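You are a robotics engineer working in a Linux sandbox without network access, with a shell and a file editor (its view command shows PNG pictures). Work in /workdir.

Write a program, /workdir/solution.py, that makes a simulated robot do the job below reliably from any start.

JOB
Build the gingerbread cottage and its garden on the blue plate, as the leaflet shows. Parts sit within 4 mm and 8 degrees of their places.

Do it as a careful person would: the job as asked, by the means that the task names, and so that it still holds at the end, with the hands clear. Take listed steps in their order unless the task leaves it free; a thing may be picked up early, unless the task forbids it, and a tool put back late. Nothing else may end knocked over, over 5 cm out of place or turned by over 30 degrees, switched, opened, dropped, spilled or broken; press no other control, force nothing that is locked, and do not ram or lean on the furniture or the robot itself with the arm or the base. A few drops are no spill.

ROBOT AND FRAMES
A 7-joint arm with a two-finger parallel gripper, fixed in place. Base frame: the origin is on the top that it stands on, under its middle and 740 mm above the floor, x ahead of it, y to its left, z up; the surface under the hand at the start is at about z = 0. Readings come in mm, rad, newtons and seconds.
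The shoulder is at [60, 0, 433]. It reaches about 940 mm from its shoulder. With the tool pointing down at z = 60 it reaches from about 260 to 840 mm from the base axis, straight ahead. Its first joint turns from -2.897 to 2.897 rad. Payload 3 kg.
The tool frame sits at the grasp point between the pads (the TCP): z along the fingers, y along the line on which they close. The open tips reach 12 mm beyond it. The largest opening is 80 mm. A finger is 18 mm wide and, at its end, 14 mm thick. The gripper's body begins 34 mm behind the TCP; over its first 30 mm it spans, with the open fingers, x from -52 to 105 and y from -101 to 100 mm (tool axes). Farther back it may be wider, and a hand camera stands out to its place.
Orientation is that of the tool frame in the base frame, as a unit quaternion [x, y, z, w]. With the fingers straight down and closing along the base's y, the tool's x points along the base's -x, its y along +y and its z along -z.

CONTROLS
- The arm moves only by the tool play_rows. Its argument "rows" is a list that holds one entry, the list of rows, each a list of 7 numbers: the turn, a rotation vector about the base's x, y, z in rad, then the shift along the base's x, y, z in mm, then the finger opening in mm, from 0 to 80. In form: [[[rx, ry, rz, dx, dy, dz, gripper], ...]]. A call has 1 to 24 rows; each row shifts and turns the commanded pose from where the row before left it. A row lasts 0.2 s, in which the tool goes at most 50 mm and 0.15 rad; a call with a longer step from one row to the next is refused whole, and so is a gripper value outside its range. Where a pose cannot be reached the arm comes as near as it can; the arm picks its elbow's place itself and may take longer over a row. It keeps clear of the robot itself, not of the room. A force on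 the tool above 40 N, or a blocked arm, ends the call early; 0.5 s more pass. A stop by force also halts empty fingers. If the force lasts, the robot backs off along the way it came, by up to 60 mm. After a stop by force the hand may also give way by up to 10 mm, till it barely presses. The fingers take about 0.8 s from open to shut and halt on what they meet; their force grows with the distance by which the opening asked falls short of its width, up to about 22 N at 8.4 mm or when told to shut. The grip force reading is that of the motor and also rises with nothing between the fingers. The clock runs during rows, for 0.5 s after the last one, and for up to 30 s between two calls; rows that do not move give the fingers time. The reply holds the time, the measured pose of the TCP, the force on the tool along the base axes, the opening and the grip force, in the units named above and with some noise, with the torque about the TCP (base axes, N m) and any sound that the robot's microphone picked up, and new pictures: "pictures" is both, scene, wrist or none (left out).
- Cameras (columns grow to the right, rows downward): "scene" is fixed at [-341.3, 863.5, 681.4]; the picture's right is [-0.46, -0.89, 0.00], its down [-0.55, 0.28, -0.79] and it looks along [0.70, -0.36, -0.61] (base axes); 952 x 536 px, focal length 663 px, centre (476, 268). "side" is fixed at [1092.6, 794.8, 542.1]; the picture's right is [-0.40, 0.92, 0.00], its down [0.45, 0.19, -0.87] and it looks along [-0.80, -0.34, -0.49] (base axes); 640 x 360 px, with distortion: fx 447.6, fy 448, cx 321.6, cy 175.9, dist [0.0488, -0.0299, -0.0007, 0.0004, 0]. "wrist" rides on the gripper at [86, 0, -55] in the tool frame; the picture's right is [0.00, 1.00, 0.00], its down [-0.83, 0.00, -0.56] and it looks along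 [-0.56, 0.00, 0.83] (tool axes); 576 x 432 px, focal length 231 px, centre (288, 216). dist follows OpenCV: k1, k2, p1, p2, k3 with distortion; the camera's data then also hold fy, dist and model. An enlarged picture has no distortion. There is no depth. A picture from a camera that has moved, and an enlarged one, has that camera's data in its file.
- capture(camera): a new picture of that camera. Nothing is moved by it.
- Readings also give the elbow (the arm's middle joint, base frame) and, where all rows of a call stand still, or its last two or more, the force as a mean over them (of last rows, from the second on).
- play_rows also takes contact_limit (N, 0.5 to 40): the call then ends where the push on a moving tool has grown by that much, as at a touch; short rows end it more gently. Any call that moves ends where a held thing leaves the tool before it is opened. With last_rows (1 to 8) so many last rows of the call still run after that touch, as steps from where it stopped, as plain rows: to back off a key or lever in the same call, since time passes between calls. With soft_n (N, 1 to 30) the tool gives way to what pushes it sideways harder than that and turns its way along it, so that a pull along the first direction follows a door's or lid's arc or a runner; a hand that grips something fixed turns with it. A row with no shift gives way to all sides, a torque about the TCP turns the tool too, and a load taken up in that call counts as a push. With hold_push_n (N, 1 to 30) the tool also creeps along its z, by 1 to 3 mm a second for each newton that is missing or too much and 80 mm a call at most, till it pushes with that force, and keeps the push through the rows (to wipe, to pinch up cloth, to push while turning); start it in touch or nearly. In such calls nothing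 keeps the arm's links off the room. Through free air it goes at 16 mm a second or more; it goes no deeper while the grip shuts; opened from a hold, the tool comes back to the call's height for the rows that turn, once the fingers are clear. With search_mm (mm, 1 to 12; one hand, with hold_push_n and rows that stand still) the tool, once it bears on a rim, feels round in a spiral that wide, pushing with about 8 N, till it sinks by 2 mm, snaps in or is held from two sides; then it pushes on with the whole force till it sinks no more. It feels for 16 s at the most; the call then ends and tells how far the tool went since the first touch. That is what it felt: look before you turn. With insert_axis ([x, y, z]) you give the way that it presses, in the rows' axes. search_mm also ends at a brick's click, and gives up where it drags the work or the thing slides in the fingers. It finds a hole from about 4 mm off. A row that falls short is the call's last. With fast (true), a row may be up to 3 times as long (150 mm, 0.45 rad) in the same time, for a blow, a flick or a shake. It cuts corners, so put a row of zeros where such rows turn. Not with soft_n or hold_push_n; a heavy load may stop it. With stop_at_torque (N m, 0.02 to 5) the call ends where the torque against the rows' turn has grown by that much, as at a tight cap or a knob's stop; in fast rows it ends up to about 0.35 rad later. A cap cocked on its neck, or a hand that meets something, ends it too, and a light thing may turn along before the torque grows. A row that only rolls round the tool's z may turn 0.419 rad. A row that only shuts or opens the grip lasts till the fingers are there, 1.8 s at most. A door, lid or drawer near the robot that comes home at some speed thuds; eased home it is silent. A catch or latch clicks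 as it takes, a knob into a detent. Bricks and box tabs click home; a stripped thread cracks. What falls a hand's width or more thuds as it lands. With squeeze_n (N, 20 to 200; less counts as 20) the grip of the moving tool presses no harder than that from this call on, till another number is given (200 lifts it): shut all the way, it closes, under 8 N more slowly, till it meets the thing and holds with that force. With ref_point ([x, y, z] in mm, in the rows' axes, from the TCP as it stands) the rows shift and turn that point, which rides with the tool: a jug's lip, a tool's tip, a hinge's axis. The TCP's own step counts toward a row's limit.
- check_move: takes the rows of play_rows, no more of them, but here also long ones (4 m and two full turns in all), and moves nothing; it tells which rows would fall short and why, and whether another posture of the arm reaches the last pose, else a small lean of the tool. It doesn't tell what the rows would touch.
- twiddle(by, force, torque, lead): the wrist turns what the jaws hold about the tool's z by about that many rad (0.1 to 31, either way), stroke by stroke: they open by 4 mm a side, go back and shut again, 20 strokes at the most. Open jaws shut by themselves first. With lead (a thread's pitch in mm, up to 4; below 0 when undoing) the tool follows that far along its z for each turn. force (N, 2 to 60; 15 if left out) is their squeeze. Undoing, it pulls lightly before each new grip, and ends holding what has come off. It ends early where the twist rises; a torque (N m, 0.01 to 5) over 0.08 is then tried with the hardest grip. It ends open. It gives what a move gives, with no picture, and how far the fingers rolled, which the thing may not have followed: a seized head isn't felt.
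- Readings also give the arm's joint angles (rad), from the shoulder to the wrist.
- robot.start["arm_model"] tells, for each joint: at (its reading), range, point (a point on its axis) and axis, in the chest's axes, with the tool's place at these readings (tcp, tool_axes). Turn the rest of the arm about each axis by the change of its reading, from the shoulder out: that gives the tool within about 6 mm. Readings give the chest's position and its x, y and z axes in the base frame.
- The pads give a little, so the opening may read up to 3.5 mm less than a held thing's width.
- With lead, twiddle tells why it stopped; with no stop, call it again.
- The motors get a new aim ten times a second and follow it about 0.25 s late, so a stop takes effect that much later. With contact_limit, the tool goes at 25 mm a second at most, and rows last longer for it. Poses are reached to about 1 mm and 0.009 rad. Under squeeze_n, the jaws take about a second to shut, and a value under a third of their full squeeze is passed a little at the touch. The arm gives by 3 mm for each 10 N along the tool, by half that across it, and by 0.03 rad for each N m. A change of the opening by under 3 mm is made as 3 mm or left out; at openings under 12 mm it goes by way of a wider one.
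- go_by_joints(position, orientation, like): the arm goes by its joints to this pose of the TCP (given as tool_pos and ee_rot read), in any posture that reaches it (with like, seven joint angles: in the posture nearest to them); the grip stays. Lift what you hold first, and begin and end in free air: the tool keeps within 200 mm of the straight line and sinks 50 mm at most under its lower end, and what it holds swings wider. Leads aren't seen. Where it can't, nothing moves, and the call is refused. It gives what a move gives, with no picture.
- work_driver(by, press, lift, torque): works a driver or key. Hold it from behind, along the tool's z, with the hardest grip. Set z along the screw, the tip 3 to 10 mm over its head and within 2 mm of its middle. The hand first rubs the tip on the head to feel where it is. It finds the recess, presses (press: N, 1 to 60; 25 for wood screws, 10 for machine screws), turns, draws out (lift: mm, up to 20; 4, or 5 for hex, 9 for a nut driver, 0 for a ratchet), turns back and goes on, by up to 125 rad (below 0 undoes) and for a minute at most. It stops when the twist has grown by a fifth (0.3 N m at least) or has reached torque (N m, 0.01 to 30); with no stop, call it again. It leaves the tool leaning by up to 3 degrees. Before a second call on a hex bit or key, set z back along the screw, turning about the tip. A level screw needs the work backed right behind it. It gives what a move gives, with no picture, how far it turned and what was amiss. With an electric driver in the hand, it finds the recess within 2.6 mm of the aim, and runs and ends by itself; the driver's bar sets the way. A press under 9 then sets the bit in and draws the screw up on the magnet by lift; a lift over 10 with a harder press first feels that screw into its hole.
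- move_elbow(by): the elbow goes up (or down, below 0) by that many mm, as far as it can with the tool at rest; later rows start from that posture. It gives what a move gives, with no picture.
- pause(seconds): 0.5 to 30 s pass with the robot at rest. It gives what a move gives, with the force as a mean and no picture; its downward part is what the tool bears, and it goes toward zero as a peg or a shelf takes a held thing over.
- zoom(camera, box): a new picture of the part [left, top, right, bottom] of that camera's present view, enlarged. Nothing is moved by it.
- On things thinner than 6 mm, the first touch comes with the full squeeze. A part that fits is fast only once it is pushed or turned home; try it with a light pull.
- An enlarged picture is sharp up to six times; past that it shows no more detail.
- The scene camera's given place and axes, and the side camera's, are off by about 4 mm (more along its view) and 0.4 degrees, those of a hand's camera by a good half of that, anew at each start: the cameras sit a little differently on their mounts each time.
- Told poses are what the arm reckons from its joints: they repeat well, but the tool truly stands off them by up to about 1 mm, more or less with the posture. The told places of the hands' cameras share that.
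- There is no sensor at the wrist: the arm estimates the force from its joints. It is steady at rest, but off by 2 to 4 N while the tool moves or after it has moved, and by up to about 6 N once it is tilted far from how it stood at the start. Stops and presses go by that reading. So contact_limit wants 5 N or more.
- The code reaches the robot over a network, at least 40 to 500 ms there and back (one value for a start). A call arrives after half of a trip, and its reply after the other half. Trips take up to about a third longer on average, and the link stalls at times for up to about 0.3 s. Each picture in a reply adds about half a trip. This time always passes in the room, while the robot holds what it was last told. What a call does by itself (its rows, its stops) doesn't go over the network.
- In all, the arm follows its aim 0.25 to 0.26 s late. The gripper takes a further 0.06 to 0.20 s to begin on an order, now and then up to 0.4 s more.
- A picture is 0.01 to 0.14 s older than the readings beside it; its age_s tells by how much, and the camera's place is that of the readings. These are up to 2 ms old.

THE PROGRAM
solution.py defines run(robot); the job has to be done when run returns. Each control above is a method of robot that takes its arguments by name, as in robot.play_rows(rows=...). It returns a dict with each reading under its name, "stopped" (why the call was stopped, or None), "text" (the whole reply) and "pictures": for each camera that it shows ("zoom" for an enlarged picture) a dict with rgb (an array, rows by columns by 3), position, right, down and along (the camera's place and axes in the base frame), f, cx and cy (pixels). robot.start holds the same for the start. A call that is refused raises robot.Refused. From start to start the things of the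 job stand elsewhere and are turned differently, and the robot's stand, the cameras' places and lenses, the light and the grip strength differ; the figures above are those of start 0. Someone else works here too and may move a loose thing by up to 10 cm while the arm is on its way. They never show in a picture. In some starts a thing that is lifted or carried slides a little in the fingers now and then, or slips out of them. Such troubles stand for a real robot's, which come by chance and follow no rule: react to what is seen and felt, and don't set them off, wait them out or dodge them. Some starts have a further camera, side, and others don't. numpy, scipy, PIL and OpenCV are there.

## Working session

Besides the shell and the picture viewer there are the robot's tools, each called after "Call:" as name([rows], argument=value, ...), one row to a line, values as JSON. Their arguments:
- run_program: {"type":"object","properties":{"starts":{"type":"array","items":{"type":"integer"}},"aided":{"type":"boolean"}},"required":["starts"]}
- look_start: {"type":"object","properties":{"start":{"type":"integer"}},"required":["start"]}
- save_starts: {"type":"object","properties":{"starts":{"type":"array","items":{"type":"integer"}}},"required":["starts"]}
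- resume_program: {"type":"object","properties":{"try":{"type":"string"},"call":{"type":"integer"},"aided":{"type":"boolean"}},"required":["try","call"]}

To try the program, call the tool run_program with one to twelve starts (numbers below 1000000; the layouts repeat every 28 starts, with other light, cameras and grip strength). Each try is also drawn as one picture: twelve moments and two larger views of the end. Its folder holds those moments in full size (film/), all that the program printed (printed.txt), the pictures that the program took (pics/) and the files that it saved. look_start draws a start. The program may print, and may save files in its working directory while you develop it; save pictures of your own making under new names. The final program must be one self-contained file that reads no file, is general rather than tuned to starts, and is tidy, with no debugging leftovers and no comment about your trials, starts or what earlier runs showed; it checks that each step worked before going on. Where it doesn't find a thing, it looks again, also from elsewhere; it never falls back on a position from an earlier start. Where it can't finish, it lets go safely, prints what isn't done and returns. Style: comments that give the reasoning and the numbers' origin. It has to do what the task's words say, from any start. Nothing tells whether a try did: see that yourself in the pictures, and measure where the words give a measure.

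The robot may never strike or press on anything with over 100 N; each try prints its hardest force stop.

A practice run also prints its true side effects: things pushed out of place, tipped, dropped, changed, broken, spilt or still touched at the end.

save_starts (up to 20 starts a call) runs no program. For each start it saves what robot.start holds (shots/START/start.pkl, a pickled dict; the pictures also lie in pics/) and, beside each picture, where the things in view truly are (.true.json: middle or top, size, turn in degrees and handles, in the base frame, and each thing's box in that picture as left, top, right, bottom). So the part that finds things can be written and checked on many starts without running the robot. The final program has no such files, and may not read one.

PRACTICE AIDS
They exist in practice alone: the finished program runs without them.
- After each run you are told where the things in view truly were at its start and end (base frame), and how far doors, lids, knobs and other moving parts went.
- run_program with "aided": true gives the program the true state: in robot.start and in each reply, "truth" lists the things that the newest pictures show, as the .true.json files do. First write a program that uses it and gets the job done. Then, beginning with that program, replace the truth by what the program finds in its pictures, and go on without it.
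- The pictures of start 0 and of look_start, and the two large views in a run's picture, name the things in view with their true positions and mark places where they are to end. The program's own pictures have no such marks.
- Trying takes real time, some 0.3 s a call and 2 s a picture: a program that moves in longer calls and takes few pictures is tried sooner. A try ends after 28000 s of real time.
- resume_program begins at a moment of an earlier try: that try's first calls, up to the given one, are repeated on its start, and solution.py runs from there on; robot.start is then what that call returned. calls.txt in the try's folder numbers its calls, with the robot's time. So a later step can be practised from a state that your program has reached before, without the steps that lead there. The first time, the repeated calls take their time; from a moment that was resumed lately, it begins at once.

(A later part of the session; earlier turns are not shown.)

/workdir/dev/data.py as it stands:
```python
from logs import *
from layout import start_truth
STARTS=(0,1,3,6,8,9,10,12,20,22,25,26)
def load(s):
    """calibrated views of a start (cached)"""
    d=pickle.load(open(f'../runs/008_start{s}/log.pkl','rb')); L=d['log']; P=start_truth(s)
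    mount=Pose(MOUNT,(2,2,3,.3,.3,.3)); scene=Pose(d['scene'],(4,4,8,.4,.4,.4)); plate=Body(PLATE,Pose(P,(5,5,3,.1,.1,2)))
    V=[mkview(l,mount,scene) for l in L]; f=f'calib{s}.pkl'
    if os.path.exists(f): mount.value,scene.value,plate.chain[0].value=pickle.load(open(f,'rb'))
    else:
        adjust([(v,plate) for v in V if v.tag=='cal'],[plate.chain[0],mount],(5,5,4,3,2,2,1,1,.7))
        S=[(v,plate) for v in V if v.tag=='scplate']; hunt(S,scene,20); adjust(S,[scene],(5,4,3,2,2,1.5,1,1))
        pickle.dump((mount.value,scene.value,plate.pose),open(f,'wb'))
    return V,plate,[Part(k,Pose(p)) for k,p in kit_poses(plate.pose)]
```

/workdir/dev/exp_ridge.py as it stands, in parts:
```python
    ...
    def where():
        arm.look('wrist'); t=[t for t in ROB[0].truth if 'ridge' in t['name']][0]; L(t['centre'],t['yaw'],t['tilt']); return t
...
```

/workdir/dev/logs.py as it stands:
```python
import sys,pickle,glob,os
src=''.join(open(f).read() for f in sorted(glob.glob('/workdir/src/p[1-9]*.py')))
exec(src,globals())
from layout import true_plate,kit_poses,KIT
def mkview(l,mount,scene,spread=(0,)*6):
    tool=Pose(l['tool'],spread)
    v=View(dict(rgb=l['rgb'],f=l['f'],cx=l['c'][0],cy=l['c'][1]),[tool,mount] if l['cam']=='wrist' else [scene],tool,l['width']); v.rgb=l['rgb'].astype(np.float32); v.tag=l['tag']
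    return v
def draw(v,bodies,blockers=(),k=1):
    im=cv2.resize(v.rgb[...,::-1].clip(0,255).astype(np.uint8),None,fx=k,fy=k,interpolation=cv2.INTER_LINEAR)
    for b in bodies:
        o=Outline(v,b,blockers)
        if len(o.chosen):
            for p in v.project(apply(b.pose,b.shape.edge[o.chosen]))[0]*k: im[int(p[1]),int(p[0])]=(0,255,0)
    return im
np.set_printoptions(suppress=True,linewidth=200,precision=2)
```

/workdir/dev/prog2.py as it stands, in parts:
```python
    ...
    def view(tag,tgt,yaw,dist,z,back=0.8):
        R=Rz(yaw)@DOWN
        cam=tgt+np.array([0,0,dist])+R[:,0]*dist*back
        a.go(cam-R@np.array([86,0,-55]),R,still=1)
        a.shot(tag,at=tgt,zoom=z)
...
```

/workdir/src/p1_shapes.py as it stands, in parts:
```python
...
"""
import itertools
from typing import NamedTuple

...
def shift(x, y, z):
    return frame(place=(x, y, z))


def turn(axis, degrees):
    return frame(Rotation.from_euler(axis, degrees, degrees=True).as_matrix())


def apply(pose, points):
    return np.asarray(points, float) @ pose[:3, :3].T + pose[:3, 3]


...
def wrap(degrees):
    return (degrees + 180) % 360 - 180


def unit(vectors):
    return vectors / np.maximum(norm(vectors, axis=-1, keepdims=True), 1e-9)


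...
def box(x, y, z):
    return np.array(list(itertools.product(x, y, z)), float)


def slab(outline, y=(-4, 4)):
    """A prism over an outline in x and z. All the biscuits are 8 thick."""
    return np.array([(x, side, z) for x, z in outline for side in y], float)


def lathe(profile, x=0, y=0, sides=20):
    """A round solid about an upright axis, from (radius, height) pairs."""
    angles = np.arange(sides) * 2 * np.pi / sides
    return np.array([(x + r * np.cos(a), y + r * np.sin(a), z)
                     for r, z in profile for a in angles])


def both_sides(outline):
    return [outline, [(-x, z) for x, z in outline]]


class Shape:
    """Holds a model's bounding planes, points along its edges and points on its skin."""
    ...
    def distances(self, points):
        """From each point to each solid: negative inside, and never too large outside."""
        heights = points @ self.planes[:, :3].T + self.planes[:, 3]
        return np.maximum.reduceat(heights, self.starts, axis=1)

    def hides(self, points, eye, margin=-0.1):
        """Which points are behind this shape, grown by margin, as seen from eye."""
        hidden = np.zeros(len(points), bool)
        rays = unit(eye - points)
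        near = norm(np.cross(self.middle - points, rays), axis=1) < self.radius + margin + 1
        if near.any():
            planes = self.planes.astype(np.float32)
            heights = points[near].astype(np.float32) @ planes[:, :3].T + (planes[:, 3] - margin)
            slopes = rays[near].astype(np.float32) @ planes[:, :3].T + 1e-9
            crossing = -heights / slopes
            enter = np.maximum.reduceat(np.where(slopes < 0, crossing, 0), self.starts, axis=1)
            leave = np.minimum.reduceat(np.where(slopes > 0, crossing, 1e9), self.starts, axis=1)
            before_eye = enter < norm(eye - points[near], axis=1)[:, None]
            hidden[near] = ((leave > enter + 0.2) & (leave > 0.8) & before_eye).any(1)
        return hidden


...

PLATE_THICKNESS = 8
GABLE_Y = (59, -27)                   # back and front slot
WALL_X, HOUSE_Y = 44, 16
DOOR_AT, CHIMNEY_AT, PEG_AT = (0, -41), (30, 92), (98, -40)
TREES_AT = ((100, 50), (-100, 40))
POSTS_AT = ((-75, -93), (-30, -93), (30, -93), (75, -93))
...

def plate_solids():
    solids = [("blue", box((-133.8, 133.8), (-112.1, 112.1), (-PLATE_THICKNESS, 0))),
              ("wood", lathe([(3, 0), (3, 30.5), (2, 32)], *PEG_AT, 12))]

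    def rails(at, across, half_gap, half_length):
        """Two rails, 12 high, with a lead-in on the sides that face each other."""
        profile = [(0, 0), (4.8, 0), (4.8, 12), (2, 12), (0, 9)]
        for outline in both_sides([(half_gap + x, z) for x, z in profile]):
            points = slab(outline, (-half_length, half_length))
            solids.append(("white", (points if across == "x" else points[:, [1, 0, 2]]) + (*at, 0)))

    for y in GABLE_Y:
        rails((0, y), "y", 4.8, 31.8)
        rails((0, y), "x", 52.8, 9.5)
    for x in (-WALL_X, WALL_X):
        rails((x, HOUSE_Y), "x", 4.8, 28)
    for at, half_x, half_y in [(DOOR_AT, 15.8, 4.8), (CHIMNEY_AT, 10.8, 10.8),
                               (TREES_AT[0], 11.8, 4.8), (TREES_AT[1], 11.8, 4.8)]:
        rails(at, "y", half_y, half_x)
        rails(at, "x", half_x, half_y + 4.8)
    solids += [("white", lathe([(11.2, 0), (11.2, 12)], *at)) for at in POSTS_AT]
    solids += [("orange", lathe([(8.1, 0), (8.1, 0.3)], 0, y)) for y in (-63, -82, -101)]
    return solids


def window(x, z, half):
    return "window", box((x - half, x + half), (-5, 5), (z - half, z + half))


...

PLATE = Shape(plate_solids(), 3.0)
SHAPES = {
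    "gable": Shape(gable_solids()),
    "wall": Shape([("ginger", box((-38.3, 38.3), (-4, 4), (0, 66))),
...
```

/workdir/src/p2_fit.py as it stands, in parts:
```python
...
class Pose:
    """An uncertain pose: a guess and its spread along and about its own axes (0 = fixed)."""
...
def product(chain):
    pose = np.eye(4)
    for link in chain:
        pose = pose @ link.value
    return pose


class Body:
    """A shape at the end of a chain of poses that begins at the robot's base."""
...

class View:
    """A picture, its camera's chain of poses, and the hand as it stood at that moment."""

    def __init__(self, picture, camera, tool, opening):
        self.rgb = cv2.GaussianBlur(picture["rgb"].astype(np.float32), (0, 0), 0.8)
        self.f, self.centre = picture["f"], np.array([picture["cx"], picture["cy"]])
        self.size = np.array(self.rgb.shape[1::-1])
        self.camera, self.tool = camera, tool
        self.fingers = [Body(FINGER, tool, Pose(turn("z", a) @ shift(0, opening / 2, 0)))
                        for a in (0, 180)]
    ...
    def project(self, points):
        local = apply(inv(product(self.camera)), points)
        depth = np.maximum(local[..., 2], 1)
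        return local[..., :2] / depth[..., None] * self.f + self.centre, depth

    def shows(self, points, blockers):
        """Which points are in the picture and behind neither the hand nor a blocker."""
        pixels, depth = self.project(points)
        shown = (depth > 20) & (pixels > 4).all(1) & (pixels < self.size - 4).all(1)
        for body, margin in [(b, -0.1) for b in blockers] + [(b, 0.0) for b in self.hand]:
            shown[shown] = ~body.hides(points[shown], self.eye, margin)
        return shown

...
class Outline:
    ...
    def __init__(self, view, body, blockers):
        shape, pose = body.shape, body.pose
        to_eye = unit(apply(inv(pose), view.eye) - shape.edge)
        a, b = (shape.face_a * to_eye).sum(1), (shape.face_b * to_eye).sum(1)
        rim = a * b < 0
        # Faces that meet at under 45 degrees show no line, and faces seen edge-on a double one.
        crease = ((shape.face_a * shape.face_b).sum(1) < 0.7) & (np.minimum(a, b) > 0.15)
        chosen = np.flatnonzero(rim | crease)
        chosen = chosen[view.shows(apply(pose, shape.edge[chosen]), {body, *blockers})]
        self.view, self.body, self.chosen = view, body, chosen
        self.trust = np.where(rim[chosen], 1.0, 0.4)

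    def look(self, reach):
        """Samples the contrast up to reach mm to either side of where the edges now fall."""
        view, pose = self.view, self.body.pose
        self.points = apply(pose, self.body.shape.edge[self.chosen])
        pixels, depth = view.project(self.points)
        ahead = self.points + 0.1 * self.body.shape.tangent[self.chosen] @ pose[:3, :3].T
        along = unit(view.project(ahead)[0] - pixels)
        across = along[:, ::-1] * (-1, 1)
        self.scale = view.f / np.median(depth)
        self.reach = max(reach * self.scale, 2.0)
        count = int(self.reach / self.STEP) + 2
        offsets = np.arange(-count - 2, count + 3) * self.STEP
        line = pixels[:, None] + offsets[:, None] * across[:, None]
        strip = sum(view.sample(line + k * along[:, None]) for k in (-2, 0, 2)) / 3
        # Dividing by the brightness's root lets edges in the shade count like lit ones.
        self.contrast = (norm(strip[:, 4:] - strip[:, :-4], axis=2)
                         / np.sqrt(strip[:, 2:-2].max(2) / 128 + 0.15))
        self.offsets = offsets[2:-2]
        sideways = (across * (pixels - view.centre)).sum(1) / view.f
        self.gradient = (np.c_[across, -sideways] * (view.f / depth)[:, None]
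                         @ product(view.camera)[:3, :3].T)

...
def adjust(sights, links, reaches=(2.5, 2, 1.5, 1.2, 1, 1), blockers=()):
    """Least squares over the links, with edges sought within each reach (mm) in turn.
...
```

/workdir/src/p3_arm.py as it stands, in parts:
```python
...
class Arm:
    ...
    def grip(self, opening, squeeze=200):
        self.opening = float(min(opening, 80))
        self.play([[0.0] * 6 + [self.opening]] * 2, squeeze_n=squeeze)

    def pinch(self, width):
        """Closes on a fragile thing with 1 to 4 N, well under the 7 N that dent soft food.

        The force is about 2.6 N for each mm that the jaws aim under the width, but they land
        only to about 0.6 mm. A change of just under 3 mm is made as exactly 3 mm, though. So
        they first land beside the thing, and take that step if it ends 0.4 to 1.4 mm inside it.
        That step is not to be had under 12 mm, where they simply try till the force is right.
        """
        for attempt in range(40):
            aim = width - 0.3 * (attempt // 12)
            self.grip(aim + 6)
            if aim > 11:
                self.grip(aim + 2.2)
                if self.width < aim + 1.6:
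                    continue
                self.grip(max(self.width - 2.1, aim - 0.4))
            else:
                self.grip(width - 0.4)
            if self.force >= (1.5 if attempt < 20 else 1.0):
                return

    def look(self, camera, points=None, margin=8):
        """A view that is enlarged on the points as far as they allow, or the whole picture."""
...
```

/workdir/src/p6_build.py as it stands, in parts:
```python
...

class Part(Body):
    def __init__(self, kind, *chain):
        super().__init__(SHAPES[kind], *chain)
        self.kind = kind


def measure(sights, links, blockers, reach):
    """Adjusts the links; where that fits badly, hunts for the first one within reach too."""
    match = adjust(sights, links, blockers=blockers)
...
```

View /workdir/dev/a.jpg

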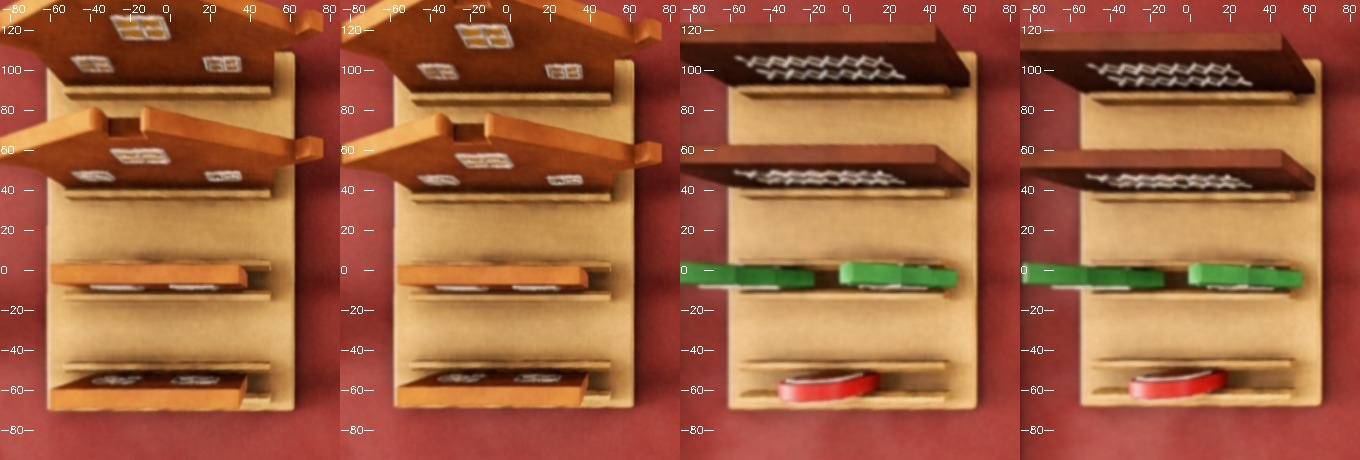

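```bash
cd /workdir; python3 - <<'E'
p='src/p1_shapes.py'; s=open(p).read()
s=s.replace('''PLATE = Shape(plate_solids(), 3.0)
SHAPES = {
''','''def rack_solids():
    rails = [box((-51, 51), (y + 5 * side, y + 9.5 * side), (RACK_THICKNESS, 16))
             for y in (-75, -25, 25, 75) for side in (-1, 1)]
    return [("wood", solid) for solid in [box((-62, 62), (-89, 89), (0, RACK_THICKNESS))] + rails]


PLATE = Shape(plate_solids(), 3.0)
SHAPES = {
    "plate": PLATE,
    "rack": Shape(rack_solids(), 3.0),
''')
s=s.replace("PLATE_THICKNESS = 8\n","PLATE_THICKNESS, RACK_THICKNESS = 8, 5\n")
s=s.replace("import itertools\n","import functools\nimport itertools\n")
open(p,'w').write(s)
p='src/p2_fit.py'; s=open(p).read()
s=s.replace('''class View:
''','''class Part(Body):
    def __init__(self, kind, *chain):
        super().__init__(SHAPES[kind], *chain)
        self.kind = kind


class View:
''')
open(p,'w').write(s)
p='src/p6_build.py'; s=open(p).read()
s=s.replace('''class Part(Body):
    def __init__(self, kind, *chain):
        super().__init__(SHAPES[kind], *chain)
        self.kind = kind


''','')
open(p,'w').write(s)
p='src/p3_arm.py'; s=open(p).read()
s=s.replace("""            self.grip(aim + 6)
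            if aim > 11:
                self.grip(aim + 2.2)
""","""            self.grip(aim + 6 + attempt * 0.7 % 2)
            if aim > 11:
                self.grip(aim + 2.2 + 0.25 * (attempt % 3))
""")
open(p,'w').write(s)
E
cat > src/p4_find.py <<'E'


# ---------------------------------------------------------------------------------------------
# Finding: a great many poses are rated by colours and edges, and the best few are measured.

# Hue in degrees, saturation and value, as ranges that hold in light and in shade.
COLOURS = {
    "blue": ((180, 280), (0.05, 0.6), (0.4, 1)),
    "white": ((-180, 180), (0, 0.35), (0.45, 1)),
    "cream": ((-180, 180), (0, 0.4), (0.45, 1)),
    "wood": ((24, 58), (0.2, 0.7), (0.4, 1)),
    "ginger": ((12, 30), (0.62, 1), (0.15, 0.9)),
    "window": ((-180, 180), (0, 1), (0.15, 1)),
    "brown": ((3, 28), (0.45, 1), (0.1, 0.55)),
    "fudge": ((14, 36), (0.25, 0.85), (0.45, 1)),
    "orange": ((16, 55), (0.58, 1), (0.5, 1)),
    "red": ((-12, 12), (0.4, 1), (0.3, 1)),
    "pink": ((-50, 0), (0.08, 0.7), (0.25, 1)),
    "green": ((65, 150), (0.25, 1), (0.15, 1)),
}
EDGE_POINTS, SKIN_POINTS = 32, 12  # with which a pose is rated in each view


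@functools.lru_cache(maxsize=None)
def aspect(shape, azimuth, elevation):
    """Some edge points, their neighbours along the edges and skin points seen from this side."""
    eye = shape.middle + apply(turn("z", azimuth) @ turn("y", -elevation), (600, 0, 0))
    edges = np.flatnonzero(shape.lines(eye) == 1)
    skin = np.flatnonzero((shape.normal * unit(eye - shape.skin)).sum(1) > 0.2)
    edges = edges[~shape.hides(shape.edge[edges], eye)]
    skin = skin[~shape.hides(shape.skin[skin], eye)]
    edges = edges[np.linspace(0, len(edges) - 1, EDGE_POINTS).astype(int)]
    skin = skin[np.linspace(0, len(skin) - 1, SKIN_POINTS).astype(int)]
    points = [shape.edge[edges], shape.edge[edges] + shape.tangent[edges], shape.skin[skin]]
    return (np.vstack(points).astype(np.float32),
            [list(COLOURS).index(colour) for colour in shape.skin_colour[skin]])


class Clues:
    """A view's maps of colours, of edges, and of the depth of the things known to be in it."""

    def __init__(self, view, floor):
        self.view, self.back = view, inv(product(view.camera))
        ray = self.back[:3, :3].T @ np.r_[(view.size / 2 - view.centre) / view.f, 1]
        self.scale = view.f * abs(ray[2] / (view.eye[2] - floor))  # px for each mm
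        hsv = cv2.cvtColor(view.rgb / 255, cv2.COLOR_RGB2HSV)
        self.likeness = np.ones((len(COLOURS), *hsv.shape[:2]), np.float32)
        for likeness, ranges in zip(self.likeness, COLOURS.values()):
            for channel, ((low, high), fade) in enumerate(zip(ranges, (8, 0.12, 0.1))):
                off = hsv[..., channel] - (low + high) / 2
                off = np.abs(off if channel else wrap(off)) - (high - low) / 2
                likeness *= np.clip(1 - off / fade, 0, 1)
        # An edge is a vector at twice its angle. Blurred, clutter cancels and lines remain.
        dx, dy = (cv2.Sobel(view.rgb, cv2.CV_32F, *order) / 4 for order in ((1, 0), (0, 1)))
        power = (dx * dx + dy * dy).sum(2) + 1e-3
        contrast = power / (view.rgb.max(2) / 128 + 0.15)
        self.strength = contrast / (contrast + 25 ** 2)
        self.edges = (np.dstack([(dy * dy - dx * dx).sum(2), -2 * (dx * dy).sum(2)])
                      * (self.strength / power)[..., None])
        self.cover = np.full(hsv.shape[:2], np.inf, np.float32)
        for body in view.hand:
            self.block(body)

    def block(self, body):
        for solid in body.shape.solids:
            pixels, depth = self.view.project(apply(body.pose, solid))
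            if depth.min() > 1:
                mask = np.zeros(self.cover.shape, np.uint8)
                cv2.fillConvexPoly(mask, cv2.convexHull(pixels.astype(np.int32)), 1)
                self.cover[(mask > 0) & (self.cover > depth.max())] = depth.max()

    def blurred(self, image, millimetres):
        return cv2.GaussianBlur(image, (0, 0), max(millimetres * self.scale, 0.5))

    def locate(self, local):
        """For points in the camera's frame: their pixels, those as indices, and if they show."""
        depth = np.maximum(local[..., 2], 1)
        pixels = local[..., :2] * (self.view.f / depth)[..., None] + np.float32(self.view.centre)
        column, line = (np.clip(pixels[..., k], 0, self.view.size[k] - 1) for k in (0, 1))
        index = line.astype(np.int32), column.astype(np.int32)
        shown = (column == pixels[..., 0]) & (line == pixels[..., 1]) & (depth < self.cover[index])
        return pixels, index, shown


class Survey:
    """Searches a set of views for things that rest on the floor or on a known plate or rack."""

    def __init__(self, views, floor, known):
        self.views, self.floor, self.known = views, floor, []
        self.clues = [Clues(view, floor) for view in views]
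        self.random = np.random.default_rng(0)
        for body in known:
            self.add(body)

    def add(self, body):
        self.known.append(body)
        for clues in self.clues:
            clues.block(body)

    def ground(self, places):
        heights = np.full(len(places), self.floor, float)
        for body in self.known:
            if body.kind in ("plate", "rack"):
                low, high = body.shape.solids[0].min(0), body.shape.solids[0].max(0)
                local = apply(inv(body.pose), np.c_[places, heights])[:, :2]
                heights[((local > low[:2]) & (local < high[:2])).all(1)] += high[2] - low[2]
        return heights

    def poses(self, trials, rest):
        """Poses from rows of x, y and yaw."""
        poses = np.tile(np.eye(4), (len(trials), 1, 1))
        poses[:, :3, :3] = Rotation.from_euler("z", trials[:, 2:], degrees=True).as_matrix()
        poses[:, :3, 3] = np.c_[trials[:, :2], self.ground(trials[:, :2])]
        return poses @ rest

    def promise(self, shape, rest, places):
        """Whatever its yaw, a thing has its colours, with edges nearby, on its upright axis."""
        heights = apply(rest, shape.corners)[:, 2]
        total, count = np.zeros(len(places)), np.full(len(places), 0.5)
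        colours = [list(COLOURS).index(c) for c in set(shape.colours) - {"window"}]
        core = np.dstack([np.repeat(places[:, None], 3, 1), self.ground(places)[:, None]
                          + np.array([0.4, 0.65, 0.9]) * heights.max()])
        for clues in self.clues:
            image = (clues.blurred(clues.likeness[colours].max(0), 3)
                     * np.minimum(clues.blurred(clues.strength, max(4, shape.radius / 4)), 0.15))
            _, index, shown = clues.locate(apply(clues.back, core))
            total += (np.sqrt(image[index]) * shown).sum(1)
            count += shown.sum(1)
        return total / count

    def rate(self, shape, poses, blur):
        """The poses' agreement with the views: in edges within blur mm, and in colours."""
        sums = np.zeros((4, len(poses)))
        for clues in self.clues:
            local = (clues.back @ poses).astype(np.float32)
            near = clues.locate(local[:, :3, :3] @ np.float32(shape.middle) + local[:, :3, 3])[0]
            near = (np.abs(near - clues.view.size / 2) < clues.view.size * 0.6).all(1)
            if not near.any():
                continue
            turns, places = local[near, :3, :3], local[near, None, :3, 3]
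            eye = unit(-(places @ turns)[:, 0] - shape.middle)
            sides = np.degrees([np.arctan2(eye[:, 1], eye[:, 0]), np.arcsin(eye[:, 2].clip(-1, 1))])
            sides, which = np.unique((sides[0] + 1j * sides[1]).__truediv__(12).round(), return_inverse=True)
            points, colours = map(np.array, zip(*[aspect(shape, 12 * side.real, 12 * side.imag)
                                                  for side in sides]))
            pixels, index, shown = clues.locate(points[which] @ turns.transpose(0, 2, 1) + places)
            edge, skin = np.s_[:, :EDGE_POINTS], np.s_[:, -SKIN_POINTS:]
            dx, dy = (pixels[:, EDGE_POINTS:-SKIN_POINTS] - pixels[edge]).transpose(2, 0, 1)
            found = clues.blurred(clues.edges, blur)[index[0][edge], index[1][edge]]
            agreement = ((found[..., 0] * (dx * dx - dy * dy) + found[..., 1] * 2 * dx * dy)
                         / (dx * dx + dy * dy + 1e-6))
            likeness = clues.likeness[colours[which], index[0][skin], index[1][skin]]
            sums[:, near] += [(agreement * shown[edge]).sum(1), shown[edge].sum(1),
                              (likeness * shown[skin]).sum(1), shown[skin].sum(1)]
        # Half a view's worth of misses is added, so that little evidence rates low.
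        return sums[0] / (sums[1] + EDGE_POINTS / 2), sums[2] / (sums[3] + SKIN_POINTS / 2)

    def propose(self, shape, rest, yaws, places, step, count):
        """The best few poses, well apart, from a grid of places with this step and the yaws."""
        places = places[np.argsort(-self.promise(shape, rest, places))[:20000 // len(yaws)]]
        trials = np.c_[np.repeat(places, len(yaws), 0), np.tile(yaws, len(places))]
        size = np.array([step, step, np.ptp(yaws) / len(yaws)])
        for keep, part in ((8 * count, 1), (3 * count, 0.5), (count, 0.25), (count, 0.12)):
            edges, colours = self.rate(shape, self.poses(trials, rest), max(0.6 * step * part, 0.8))
            trials, best = trials[np.argsort(-edges * colours)], []
            while len(trials) and len(best) < keep:
                best.append(trials[0])
                apart = np.abs(trials - trials[0])
                trials = trials[(apart > 1.6 * size).any(1)]
            trials = np.repeat(best, 40, 0)
            trials += self.random.uniform(-1, 1, trials.shape) * size * part * 0.7
            trials[::40] = best
        return self.poses(np.array(best), rest)
E
python3 - <<'E'
p='/workdir/src/p1_shapes.py'; s=open(p).read()
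s=s.replace('''    def hides(self, points, eye, margin=-0.1):
        """Which points are behind this shape''','''    def lines(self, eye):
        """How surely each edge point shows a line to this eye: 1 on a rim, 0.4 on a crease."""
        to_eye = unit(eye - self.edge)
        a, b = (self.face_a * to_eye).sum(1), (self.face_b * to_eye).sum(1)
        # Faces that meet at under 45 degrees show no line, and faces seen edge-on a double one.
        crease = ((self.face_a * self.face_b).sum(1) < 0.7) & (np.minimum(a, b) > 0.15)
        return np.where(a * b < 0, 1.0, 0.4 * crease)

    def hides(self, points, eye, margin=-0.1):
        """Which points are behind this shape''')
open(p,'w').write(s)
p='/workdir/src/p2_fit.py'; s=open(p).read()
a=s.index("        to_eye = unit(apply(inv(pose), view.eye)"); b=s.index("    def look(self, reach)")
s=s[:a]+'''        trust = shape.lines(apply(inv(pose), view.eye))
        chosen = np.flatnonzero(trust)
        chosen = chosen[view.shows(apply(pose, shape.edge[chosen]), {body, *blockers})]
        self.view, self.body, self.chosen, self.trust = view, body, chosen, trust[chosen]

'''+s[b:]
open(p,'w').write(s)
E
cd dev; cat > tfind.py <<'E'
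from data import *
import time
KINDS=[('rack',2),('gable',2),('roof panel',2),('wall',2),('chimney',1),('ridge',1),('tree',2),('door',1),('cap',1),('stem',1),('gumdrop',3),('post',4)]
for s in map(int,sys.argv[1:]):
    V,plate,parts=load(s); P=plate.pose; plate.kind='plate'; t0=time.time()
    parts+=[Part('rack',Pose(P@shift(x,20,-8))) for x in(-235,235)]
    views=[v for v in V if v.tag in('survey','scsurvey','high')]
    S=Survey(views,P[2,3]-8,[plate]); print('start',s,'%.1f'%(time.time()-t0))
    for kind,n in KINDS:
        t=time.time(); sh=SHAPES[kind]; step=6 if sh.radius>60 else 4 if sh.radius>25 else 3
        g=np.mgrid[-470:470:step,-250:220:step].reshape(2,-1).T; places=apply(P,np.c_[g,np.zeros(len(g))])[:,:2]
        yaws=np.arange(0,90 if kind=='chimney' else 180,8.) if kind not in('cap','stem','gumdrop','post') else np.zeros(1)
        c=S.propose(sh,np.eye(4),yaws,places,step,n+4); e,col=S.rate(sh,c,0.8); out=[]
        for T,a,b in zip(c,e,col):
            d=min(norm((T-p.pose)[:2,3]) for p in parts if p.kind==kind); out.append('%s%.2f/%.2f'%('*(%.1f)'%d if d<5 else '',a,b))
        print(' %-10s %.1fs'%(kind,time.time()-t),*out)
        for p in parts:
            if p.kind==kind: S.add(p)
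E
python3 tfind.py 3 10
```

```text
start 3 0.7
 rack       1.0s *(0.8)0.37/0.55 *(1.1)0.39/0.50 *(1.3)0.35/0.56 *(2.7)0.35/0.54 0.29/0.57 0.25/0.58
 gable      0.9s *(0.5)0.46/0.79 *(1.2)0.44/0.77 *(0.4)0.45/0.75 *(1.0)0.43/0.77 0.26/0.77 0.23/0.77
 roof panel 0.8s *(0.6)0.46/0.72 *(0.5)0.49/0.64 *(0.1)0.41/0.75 *(1.0)0.38/0.72 0.32/0.71 0.32/0.69
 wall       0.8s *(0.2)0.45/0.83 *(0.5)0.44/0.79 *(0.4)0.47/0.73 *(0.8)0.45/0.74 0.34/0.79 0.32/0.85
 chimney    0.7s *(0.5)0.43/0.86 *(0.6)0.41/0.85 *(2.9)0.33/0.77 *(1.2)0.23/0.80 *(3.8)0.23/0.70
 ridge      0.9s *(1.7)0.32/0.73 *(3.1)0.23/0.68 0.20/0.62 0.20/0.56 0.15/0.60
 tree       0.7s *(0.2)0.39/0.78 *(0.6)0.37/0.74 *(0.7)0.34/0.75 *(1.2)0.32/0.76 *(2.7)0.21/0.69 *(4.9)0.20/0.67
 door       0.7s *(0.4)0.35/0.82 *(0.6)0.36/0.75 *(1.9)0.27/0.76 *(2.0)0.27/0.62 *(3.6)0.21/0.77
 cap        0.8s *(0.2)0.49/0.83 *(4.7)0.24/0.81 0.22/0.84 0.20/0.85 0.20/0.81
 stem       0.7s *(0.5)0.66/0.82 0.39/0.76 0.39/0.74 0.35/0.80 0.30/0.76
 gumdrop    0.7s *(0.4)0.59/0.83 *(0.2)0.53/0.77 *(0.3)0.52/0.79 0.18/0.75 0.17/0.74 0.22/0.55 0.20/0.61
 post       0.8s *(0.3)0.45/0.62 *(0.3)0.38/0.59 *(0.2)0.32/0.65 *(0.4)0.35/0.58 0.18/0.67 0.23/0.51 0.20/0.55 0.21/0.45
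start 10 0.8
 rack       0.8s *(1.6)0.33/0.64 *(2.0)0.38/0.54 *(0.6)0.40/0.45 0.27/0.60 *(1.7)0.33/0.48 0.27/0.54
 gable      0.6s *(0.6)0.44/0.66 *(1.0)0.40/0.66 *(1.0)0.40/0.61 *(1.5)0.35/0.59 0.23/0.66 0.23/0.65
 roof panel 0.7s *(1.8)0.48/0.53 *(0.5)0.47/0.51 *(1.1)0.43/0.51 *(0.8)0.42/0.48 0.28/0.72 0.27/0.69
 wall       0.6s *(1.2)0.48/0.65 *(0.5)0.45/0.62 *(0.2)0.49/0.56 0.33/0.77 0.33/0.74 0.30/0.80
 chimney    0.6s *(1.3)0.36/0.75 *(1.1)0.33/0.73 *(1.0)0.23/0.74 *(3.1)0.21/0.72 *(3.5)0.19/0.68
 ridge      0.8s *(1.1)0.36/0.74 0.30/0.62 0.21/0.65 0.22/0.55 0.19/0.61
 tree       0.7s *(0.8)0.41/0.70 *(1.2)0.40/0.70 *(0.5)0.39/0.70 *(1.0)0.41/0.64 *(1.5)0.24/0.69 *(2.8)0.21/0.66
 door       0.7s *(1.3)0.31/0.70 *(1.8)0.30/0.72 *(1.8)0.27/0.65 0.21/0.84 0.20/0.82
 cap        0.8s *(1.3)0.45/0.75 *(3.8)0.29/0.69 0.22/0.81 0.23/0.78 0.22/0.79
 stem       0.7s *(1.0)0.60/0.84 0.31/0.81 0.28/0.84 0.27/0.83 0.23/0.78
 gumdrop    0.7s *(1.3)0.48/0.74 *(1.2)0.47/0.67 *(1.1)0.49/0.65 0.17/0.60 0.20/0.44 0.23/0.33 0.14/0.53
 post       0.7s *(1.0)0.40/0.67 *(0.9)0.39/0.65 *(0.6)0.34/0.68 *(1.1)0.35/0.61 0.20/0.63 0.23/0.49 0.16/0.65 0.18/0.57
```

```bash
cd /workdir; python3 - <<'E'
p='src/p4_find.py'; s=open(p).read()
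s=s.replace('''            sides, which = np.unique((sides[0] + 1j * sides[1]).__truediv__(12).round(), return_inverse=True)
            points, colours = map(np.array, zip(*[aspect(shape, 12 * side.real, 12 * side.imag)
                                                  for side in sides]))
''','''            sides, which = np.unique(np.round((1, 1j) @ sides / 12) * 12, return_inverse=True)
            points, colours = map(np.array, zip(*[aspect(shape, s.real, s.imag) for s in sides]))
''')
a=s.index('    def propose(')
s=s[:a]+'''    def propose(self, shape, rest, period, centre, half_size, count):
        """The best few poses in an area about a centre pose, with yaws up to this period."""
        step = np.clip(shape.radius / 12, 3, 10)
        grid = np.mgrid[-half_size[0]:half_size[0]:step, -half_size[1]:half_size[1]:step, :1]
        places = apply(centre, grid.reshape(3, -1).T)[:, :2]
        yaws = np.arange(0, max(period, 1), 7.5)
        places = places[np.argsort(-self.promise(shape, rest, places))[:24000 // len(yaws)]]
        trials = np.c_[np.repeat(places, len(yaws), 0), np.tile(yaws, len(places))]
        size = np.array([step, step, min(period, 7.5)])
        for keep, part in ((8 * count, 1), (3 * count, 0.5), (count, 0.25), (count, 0.12)):
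            edges, colours = self.rate(shape, self.poses(trials, rest), max(0.6 * step * part, 0.8))
            trials, best = trials[np.argsort(-edges * colours)], []
            while len(trials) and len(best) < keep:
                best.append(trials[0])
                apart = np.abs(trials - trials[0])
                apart[:, 2] = np.minimum(apart[:, 2], np.abs(period - apart[:, 2]))
                trials = trials[(apart > 1.6 * size).any(1)]
            trials = np.repeat(best, 40, 0)
            trials += self.random.uniform(-1, 1, trials.shape) * size * part * 0.7
            trials[::40] = best
        return self.poses(np.array(best), rest)

    def fits_in(self, part):
        """Whether the part stays out of everything that is known."""
        points = apply(part.pose, part.shape.skin[::len(part.shape.skin) // 200 + 1])
        return all((body.shape.distances(apply(inv(body.pose), points)).min(1) < -1).mean() < 0.05
                   for body in self.known
                   if norm((body.pose - part.pose)[:3, 3]) < 2 * (body.shape.radius + part.shape.radius))

    def find(self, kind, count, centre, half_size):
        """Up to count standing things of this kind that were not known yet."""
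        shape, period = SHAPES[kind], PERIODS[kind]
        rated = []
        for pose in self.propose(shape, np.eye(4), period, centre, half_size, count + 3):
            part = Part(kind, Pose(pose, (3, 3, 1, 0.2, 0.2, min(period, 3))))
            if self.fits_in(part):
                match = adjust([(view, part) for view in self.views], part.chain, (2, 1.5, 1), self.known)
                edges, colours = self.rate(shape, part.pose[None], 0.8)
                rated.append((match, edges[0], colours[0], part))
        return rated
'''
s=s.replace('''EDGE_POINTS, SKIN''','''# Turned by this many degrees, a standing thing looks the same.
PERIODS = {"plate": 360, "rack": 180, "gable": 180, "roof panel": 180, "wall": 180, "chimney": 90,
           "ridge": 180, "tree": 180, "door": 180, "cap": 0, "stem": 0, "gumdrop": 0, "post": 0}
EDGE_POINTS, SKIN''')
open(p,'w').write(s)
E
cd dev; cat > tfind.py <<'E'
from data import *
import time,collections
KINDS=[('rack',2),('gable',2),('roof panel',2),('wall',2),('chimney',1),('ridge',1),('tree',2),('door',1),('cap',1),('stem',1),('gumdrop',3),('post',4)]
T=collections.defaultdict(list); F=collections.defaultdict(list); F2=collections.defaultdict(list)
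for s in map(int,sys.argv[1:]):
    V,plate,parts=load(s); P=plate.pose; plate.kind='plate'; t0=time.time()
    parts+=[Part('rack',Pose(P@shift(x,20,-8))) for x in(-235,235)]
    views=[v for v in V if v.tag in('survey','scsurvey','high')]
    S=Survey(views,P[2,3]-8,[plate])
    for kind,n in KINDS:
        got=set()
        for m,e,c,p in S.find(kind,n,P,(470,250)):
            d,q=min((norm((p.pose-q.pose)[:2,3]),id(q)) for q in parts if q.kind==kind)
            if d<3 and q not in got: got.add(q); T[kind].append((m,e,c,d,p.pose[2,3]-P[2,3])); S.add(p)
            elif S.fits_in(p): F[kind].append((m,e,c))
        if len(got)<n: print('missed',s,kind)
    print(s,'%.0fs'%(time.time()-t0),end=' ')
    for kind,n in KINDS: F2[kind]+=[r[:3] for r in S.find(kind,1,P,(470,250))]
for k,n in KINDS:
    t=np.array(T[k]); o=''
    for f in(F[k],F2[k]):
        f=np.array(f).reshape(-1,3); o+=' | false '+str(f[np.argsort(-f[:,0]*f[:,2])[:2]].ravel())
    print('\n%-10s true min'%k,t.min(0)[:3],'min m*c %.2f'%(t[:,0]*t[:,2]).min(),'d %.1f z %.1f'%(t[:,3].max(),t[:,4].mean()),o,end='')
E
(python3 tfind.py 0 1 3 6 8 9 > o1 &  python3 tfind.py 10 12 20 22 25 26 > o2; wait); cat o1; echo; cat o2
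```

```text
missed 0 rack
missed 0 wall
0 18s missed 1 rack
1 16s missed 3 rack
missed 3 gable
missed 3 roof panel
missed 3 ridge
3 15s missed 6 roof panel
6 16s missed 8 ridge
8 16s missed 9 rack
missed 9 door
9 17s 
rack       true min [0.45 0.26 0.52] min m*c 0.28 d 2.7 z -8.0  | false [0.55 0.33 0.65 0.56 0.31 0.6 ] | false [0.68 0.41 0.59 0.62 0.37 0.63]
gable      true min [0.47 0.31 0.71] min m*c 0.38 d 1.2 z -4.2  | false [0.57 0.29 0.78 0.47 0.27 0.69] | false [0.87 0.42 0.8  0.86 0.46 0.78]
roof panel true min [0.44 0.33 0.41] min m*c 0.26 d 2.9 z -6.0  | false [0.52 0.32 0.77 0.51 0.33 0.71] | false [0.9  0.51 0.64 0.89 0.41 0.65]
wall       true min [0.57 0.37 0.65] min m*c 0.39 d 1.5 z -4.3  | false [] | false [0.89 0.43 0.73 0.88 0.5  0.72]
chimney    true min [0.59 0.2  0.77] min m*c 0.46 d 2.3 z -8.2  | false [0.39 0.2  0.63] | false [0.85 0.44 0.86 0.79 0.42 0.8 ]
ridge      true min [0.64 0.33 0.71] min m*c 0.45 d 2.2 z -7.9  | false [0.63 0.22 0.68 0.62 0.23 0.64] | false [0.82 0.38 0.74 0.62 0.3  0.72]
tree       true min [0.51 0.22 0.54] min m*c 0.30 d 3.0 z -5.6  | false [] | false [0.83 0.34 0.74 0.79 0.39 0.7 ]
door       true min [0.48 0.23 0.66] min m*c 0.32 d 2.6 z -5.3  | false [0.58 0.27 0.68 0.49 0.22 0.69] | false [0.58 0.26 0.69 0.55 0.26 0.66]
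cap        true min [0.86 0.41 0.72] min m*c 0.62 d 1.2 z -7.3  | false [0.39 0.23 0.8  0.38 0.21 0.8 ] | false [0.98 0.54 0.84 1.   0.47 0.8 ]
stem       true min [0.81 0.56 0.64] min m*c 0.60 d 1.1 z -7.9  | false [] | false [0.95 0.63 0.85 0.92 0.63 0.86]
gumdrop    true min [0.93 0.43 0.64] min m*c 0.61 d 0.7 z -7.8  | false [0.47 0.17 0.74 0.29 0.15 0.67] | false [0.96 0.53 0.86 0.96 0.53 0.84]
post       true min [0.79 0.32 0.55] min m*c 0.47 d 1.2 z -8.1  | false [0.65 0.19 0.59 0.68 0.19 0.57] | false [0.86 0.46 0.78 0.86 0.41 0.74]
missed 10 rack
missed 10 roof panel
missed 10 ridge
10 18s 12 15s missed 20 ridge
20 15s missed 22 rack
22 16s 25 17s missed 26 rack
missed 26 wall
26 16s 
rack       true min [0.46 0.28 0.44] min m*c 0.25 d 2.9 z -8.3  | false [0.48 0.29 0.56 0.47 0.27 0.57] | false [0.59 0.35 0.69 0.62 0.34 0.57]
gable      true min [0.7  0.37 0.6 ] min m*c 0.46 d 1.5 z -2.9  | false [0.33 0.2  0.69 0.34 0.21 0.64] | false [0.9  0.46 0.74 0.92 0.45 0.69]
roof panel true min [0.57 0.36 0.48] min m*c 0.29 d 1.9 z -5.4  | false [0.49 0.32 0.73 0.41 0.28 0.72] | false [0.93 0.53 0.77 0.82 0.37 0.85]
wall       true min [0.77 0.36 0.55] min m*c 0.45 d 1.0 z -3.5  | false [0.58 0.34 0.7  0.57 0.35 0.6 ] | false [0.92 0.45 0.74 0.9  0.45 0.72]
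chimney    true min [0.58 0.25 0.71] min m*c 0.42 d 2.3 z -8.3  | false [0.3  0.15 0.67] | false [0.79 0.38 0.84 0.74 0.39 0.85]
ridge      true min [0.8  0.33 0.66] min m*c 0.53 d 1.2 z -8.4  | false [0.67 0.23 0.71 0.67 0.31 0.62] | false [0.92 0.43 0.67 0.82 0.34 0.69]
tree       true min [0.44 0.22 0.57] min m*c 0.27 d 2.4 z -5.9  | false [0.48 0.22 0.69] | false [0.92 0.43 0.7  0.83 0.36 0.7 ]
door       true min [0.58 0.26 0.63] min m*c 0.40 d 2.5 z -5.8  | false [0.26 0.17 0.88 0.33 0.23 0.66] | false [0.93 0.38 0.7  0.81 0.34 0.68]
cap        true min [0.82 0.42 0.71] min m*c 0.58 d 1.1 z -7.3  | false [0.44 0.22 0.8  0.42 0.21 0.81] | false [0.98 0.51 0.86 0.94 0.45 0.78]
stem       true min [0.83 0.6  0.77] min m*c 0.67 d 1.3 z -7.9  | false [] | false [0.96 0.64 0.85 0.97 0.61 0.8 ]
gumdrop    true min [0.89 0.45 0.59] min m*c 0.56 d 1.2 z -7.9  | false [] | false [0.98 0.57 0.76 0.98 0.54 0.76]
post       true min [0.82 0.29 0.53] min m*c 0.46 d 1.2 z -8.2  | false [0.57 0.16 0.68 0.66 0.22 0.44] | false [0.87 0.33 0.74 0.84 0.37 0.75]
```

```bash
cd /workdir/dev; cat > rack2.py <<'E'
from data import *
def mk(hx,hy,hl,h,gap,th):
    S=[('wood',box((-hx,hx),(-hy,hy),(0,5)))]
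    for y in(-75,-25,25,75):
        for o in both_sides([(gap+x,z+5) for x,z in [(0,0),(th,0),(th,h),(2,h),(0,h-3)]]): S.append(('wood',slab(o,(-hl,hl))[:,[1,0,2]]+(0,y,0)))
    return Shape(S,3.0)
D=[load(s) for s in(1,8,12)]
def sc(p):
    sh=mk(*p); r=[]
    for V,plate,parts in D:
        for x in(-235,235):
            b=Body(sh,Pose(plate.pose@shift(x,20,-8),(1,1,.5,.1,.1,.3))); 
            r.append(adjust([(v,b) for v in V if v.tag in('survey','scsurvey')],b.chain,(1,1),parts))
    return np.mean(r)
p=[62,89,50,12,4.8,4.8]
for k,vals in((3,(9,10,11,12,14)),(0,(61,62,63)),(1,(88,89,90)),(2,(49,50,51,52)),(5,(3,4,4.8,5.5)),(4,(4.4,4.8,5.3,5.8))):
    r=[]
    for v in vals: q=list(p); q[k]=v; r.append(sc(q))
    p[k]=vals[int(np.argmax(r))]; print(k,vals,np.array(r))
E
time python3 rack2.py
```

```text
3 (9, 10, 11, 12, 14) [0.7  0.74 0.79 0.79 0.69]
0 (61, 62, 63) [0.73 0.79 0.68]
1 (88, 89, 90) [0.79 0.79 0.84]
2 (49, 50, 51, 52) [0.83 0.84 0.8  0.78]
5 (3, 4, 4.8, 5.5) [0.73 0.75 0.84 0.82]
4 (4.4, 4.8, 5.3, 5.8) [0.78 0.84 0.8  0.7 ]
real	0m6.471s
user	0m9.384s
sys	0m0.134s
```

```bash
cd /workdir; python3 - <<'E'
p='src/p1_shapes.py'; s=open(p).read()
a=s.index('def plate_solids'); b=s.index('def window(')
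s=s[:a]+'''def rails(x, y, across, half_gap, half_length):
    """Two rails, 12 high, with a lead-in on the sides that face each other."""
    profile = [(half_gap + out, z) for out, z in [(0, 0), (4.8, 0), (4.8, 12), (2, 12), (0, 9)]]
    axes = [0, 1, 2] if across == "x" else [1, 0, 2]
    return [slab(outline, (-half_length, half_length))[:, axes] + (x, y, 0)
            for outline in both_sides(profile)]


def plate_solids():
    icing = [lathe([(11.2, 0), (11.2, 12)], *at) for at in POSTS_AT]
    for y in GABLE_Y:
        icing += rails(0, y, "y", 4.8, 31.8) + rails(0, y, "x", 52.8, 9.5)
    for x in (-WALL_X, WALL_X):
        icing += rails(x, HOUSE_Y, "x", 4.8, 28)
    for at, half_x, half_y in [(DOOR_AT, 15.8, 4.8), (CHIMNEY_AT, 10.8, 10.8),
                               (TREES_AT[0], 11.8, 4.8), (TREES_AT[1], 11.8, 4.8)]:
        icing += rails(*at, "y", half_y, half_x) + rails(*at, "x", half_x, half_y + 4.8)
    return ([("blue", box((-133.8, 133.8), (-112.1, 112.1), (-PLATE_THICKNESS, 0))),
             ("wood", lathe([(3, 0), (3, 30.5), (2, 32)], *PEG_AT, 12))]
            + [("orange", lathe([(8.1, 0), (8.1, 0.3)], 0, y)) for y in (-63, -82, -101)]
            + [("white", solid) for solid in icing])


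def rack_solids():
    return ([("wood", box((-62, 62), (-90, 90), (0, RACK_THICKNESS)))]
            + [("wood", rail + (0, 0, RACK_THICKNESS))
               for y in (-75, -25, 25, 75) for rail in rails(0, y, "y", 4.8, 50)])


'''+s[b:]
a=s.rindex('def rack_solids'); b=s.index('PLATE = Shape(')
s=s[:a]+s[b:]
open(p,'w').write(s)
p='src/p4_find.py'; s=open(p).read()
a=s.index('    def fits_in'); b=s.index('    def find(')
s=s[:a]+'''    def fits_in(self, part):
        """Whether the part's inside stays out of everything that is known."""
        inside = (part.shape.skin - 2 * part.shape.normal)[::len(part.shape.skin) // 300 + 1]
        return all((body.shape.distances(apply(inv(body.pose) @ part.pose, inside)).min(1) < 0).mean()
                   < 0.05 for body in self.known)

'''+s[b:]
open(p,'w').write(s)
E
cd dev; sed -i "s/for m,e,c,p in S.find(kind,n,P,(470,250)):/R=S.find(kind,n,P,(470,250)); R.sort(key=lambda r:-r[1]*r[2])\n        for m,e,c,p in R:/; s/print('missed',s,kind)/print('missed',s,kind,[(np.round((inv(P)@r[3].chain[0].guess)[:3,3]).tolist(),round(heading((inv(P)@r[3].pose)[:,0])),round(float(r[0]),2)) for r in R])/" tfind.py; export OMP_NUM_THREADS=1 OPENBLAS_NUM_THREADS=1; (python3 tfind.py 0 1 3 6 8 9 > o1 &  python3 tfind.py 10 12 20 22 25 26 > o2; wait); cat o1; echo; cat o2
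```

```text
0 11s 1 10s missed 3 ridge [([-3.0, -160.0, -8.0], -179, 0.63), ([9.0, -160.0, -8.0], -179, 0.61), ([21.0, -159.0, -8.0], -179, 0.53), ([-13.0, -159.0, -8.0], 180, 0.5)]
3 10s missed 6 rack [([234.0, 21.0, -8.0], -180, 0.47), ([-236.0, 23.0, -8.0], 180, 0.52), ([-236.0, -30.0, -8.0], 0, 0.43), ([-236.0, 7.0, -8.0], -180, 0.45), ([235.0, 4.0, -8.0], -180, 0.45)]
missed 6 roof panel [([-213.0, -52.0, -8.0], -177, 0.42), ([-212.0, -1.0, -8.0], -178, 0.41), ([240.0, 49.0, -3.0], 175, 0.34), ([237.0, 95.0, -3.0], 180, 0.69)]
missed 6 wall [([-234.0, -7.0, -8.0], -180, 0.64)]
6 10s missed 8 ridge [([8.0, -160.0, -8.0], -180, 0.65), ([-10.0, -160.0, -8.0], -180, 0.59), ([37.0, -160.0, -8.0], -180, 0.48), ([27.0, -160.0, -8.0], -180, 0.51)]
8 10s 9 11s 
rack       true min [0.47 0.34 0.52] min m*c 0.27 d 1.6 z -8.2  | false [0.52 0.28 0.66 0.43 0.26 0.69] | false [0.54 0.28 0.66 0.53 0.32 0.66]
gable      true min [0.44 0.32 0.71] min m*c 0.32 d 1.5 z -3.7  | false [] | false []
roof panel true min [0.6  0.36 0.37] min m*c 0.25 d 1.3 z -3.5  | false [0.42 0.27 0.56 0.41 0.26 0.51] | false [0.41 0.26 0.56]
wall       true min [0.64 0.39 0.65] min m*c 0.45 d 2.3 z -3.6  | false [] | false []
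chimney    true min [0.59 0.2  0.77] min m*c 0.46 d 2.3 z -8.2  | false [] | false []
ridge      true min [0.64 0.33 0.71] min m*c 0.45 d 2.2 z -7.9  | false [0.63 0.22 0.68 0.65 0.27 0.58] | false [0.62 0.24 0.68 0.6  0.22 0.63]
tree       true min [0.72 0.34 0.58] min m*c 0.42 d 0.9 z -3.4  | false [] | false []
door       true min [0.64 0.25 0.64] min m*c 0.41 d 1.2 z -3.4  | false [0.37 0.14 0.8 ] | false [0.43 0.15 0.78]
cap        true min [0.83 0.41 0.69] min m*c 0.57 d 1.2 z -7.3  | false [0.36 0.22 0.81 0.33 0.19 0.85] | false [0.36 0.23 0.81 0.34 0.17 0.81]
stem       true min [0.81 0.56 0.64] min m*c 0.60 d 1.1 z -7.9  | false [] | false []
gumdrop    true min [0.93 0.43 0.64] min m*c 0.61 d 0.7 z -7.8  | false [] | false []
post       true min [0.79 0.32 0.55] min m*c 0.47 d 1.2 z -8.1  | false [0.68 0.19 0.57 0.69 0.2  0.54] | false []
missed 10 ridge [([7.0, -160.0, -8.0], 180, 0.67), ([-4.0, -160.0, -8.0], 180, 0.68), ([1.0, -151.0, -8.0], -169, 0.36), ([24.0, -160.0, -8.0], -180, 0.52)]
10 10s 12 9s missed 20 ridge [([10.0, -160.0, -8.0], 180, 0.56), ([-18.0, -170.0, -8.0], -1, 0.26), ([-9.0, -157.0, -8.0], -165, 0.26), ([221.0, -237.0, -8.0], 178, 0.32)]
20 10s 22 10s missed 25 rack [([234.0, 20.0, -7.0], 0, 0.69), ([-239.0, 20.0, -9.0], 1, 0.53), ([234.0, -1.0, -7.0], 0, 0.32), ([-236.0, 69.0, -9.0], 0, 0.39), ([-236.0, -30.0, -9.0], -2, 0.37)]
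25 10s missed 26 wall []
26 10s 
rack       true min [0.48 0.31 0.45] min m*c 0.26 d 2.2 z -8.3  | false [0.53 0.3  0.62 0.39 0.24 0.51] | false [0.68 0.45 0.63 0.55 0.26 0.52]
gable      true min [0.68 0.36 0.6 ] min m*c 0.47 d 1.7 z -3.4  | false [] | false []
roof panel true min [0.67 0.36 0.46] min m*c 0.35 d 1.9 z -3.4  | false [] | false []
wall       true min [0.67 0.36 0.54] min m*c 0.46 d 1.2 z -4.1  | false [] | false []
chimney    true min [0.49 0.32 0.71] min m*c 0.34 d 1.3 z -8.1  | false [0.29 0.15 0.67] | false [0.3  0.15 0.67]
ridge      true min [0.8  0.33 0.66] min m*c 0.53 d 1.2 z -8.4  | false [0.67 0.31 0.62 0.56 0.19 0.71] | false [0.69 0.3  0.63 0.59 0.21 0.69]
tree       true min [0.53 0.26 0.56] min m*c 0.30 d 1.3 z -3.5  | false [] | false []
door       true min [0.6  0.25 0.67] min m*c 0.40 d 1.9 z -3.6  | false [0.48 0.22 0.68 0.39 0.21 0.7 ] | false [0.32 0.18 0.82 0.32 0.22 0.73]
cap        true min [0.82 0.42 0.71] min m*c 0.58 d 1.1 z -7.3  | false [0.43 0.22 0.81 0.4  0.22 0.79] | false [0.42 0.22 0.81 0.39 0.22 0.8 ]
stem       true min [0.83 0.6  0.77] min m*c 0.67 d 1.3 z -7.9  | false [] | false []
gumdrop    true min [0.89 0.45 0.59] min m*c 0.56 d 1.2 z -7.9  | false [0.71 0.17 0.54] | false []
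post       true min [0.82 0.29 0.53] min m*c 0.46 d 1.2 z -8.2  | false [0.57 0.16 0.68 0.66 0.22 0.44] | false []
```

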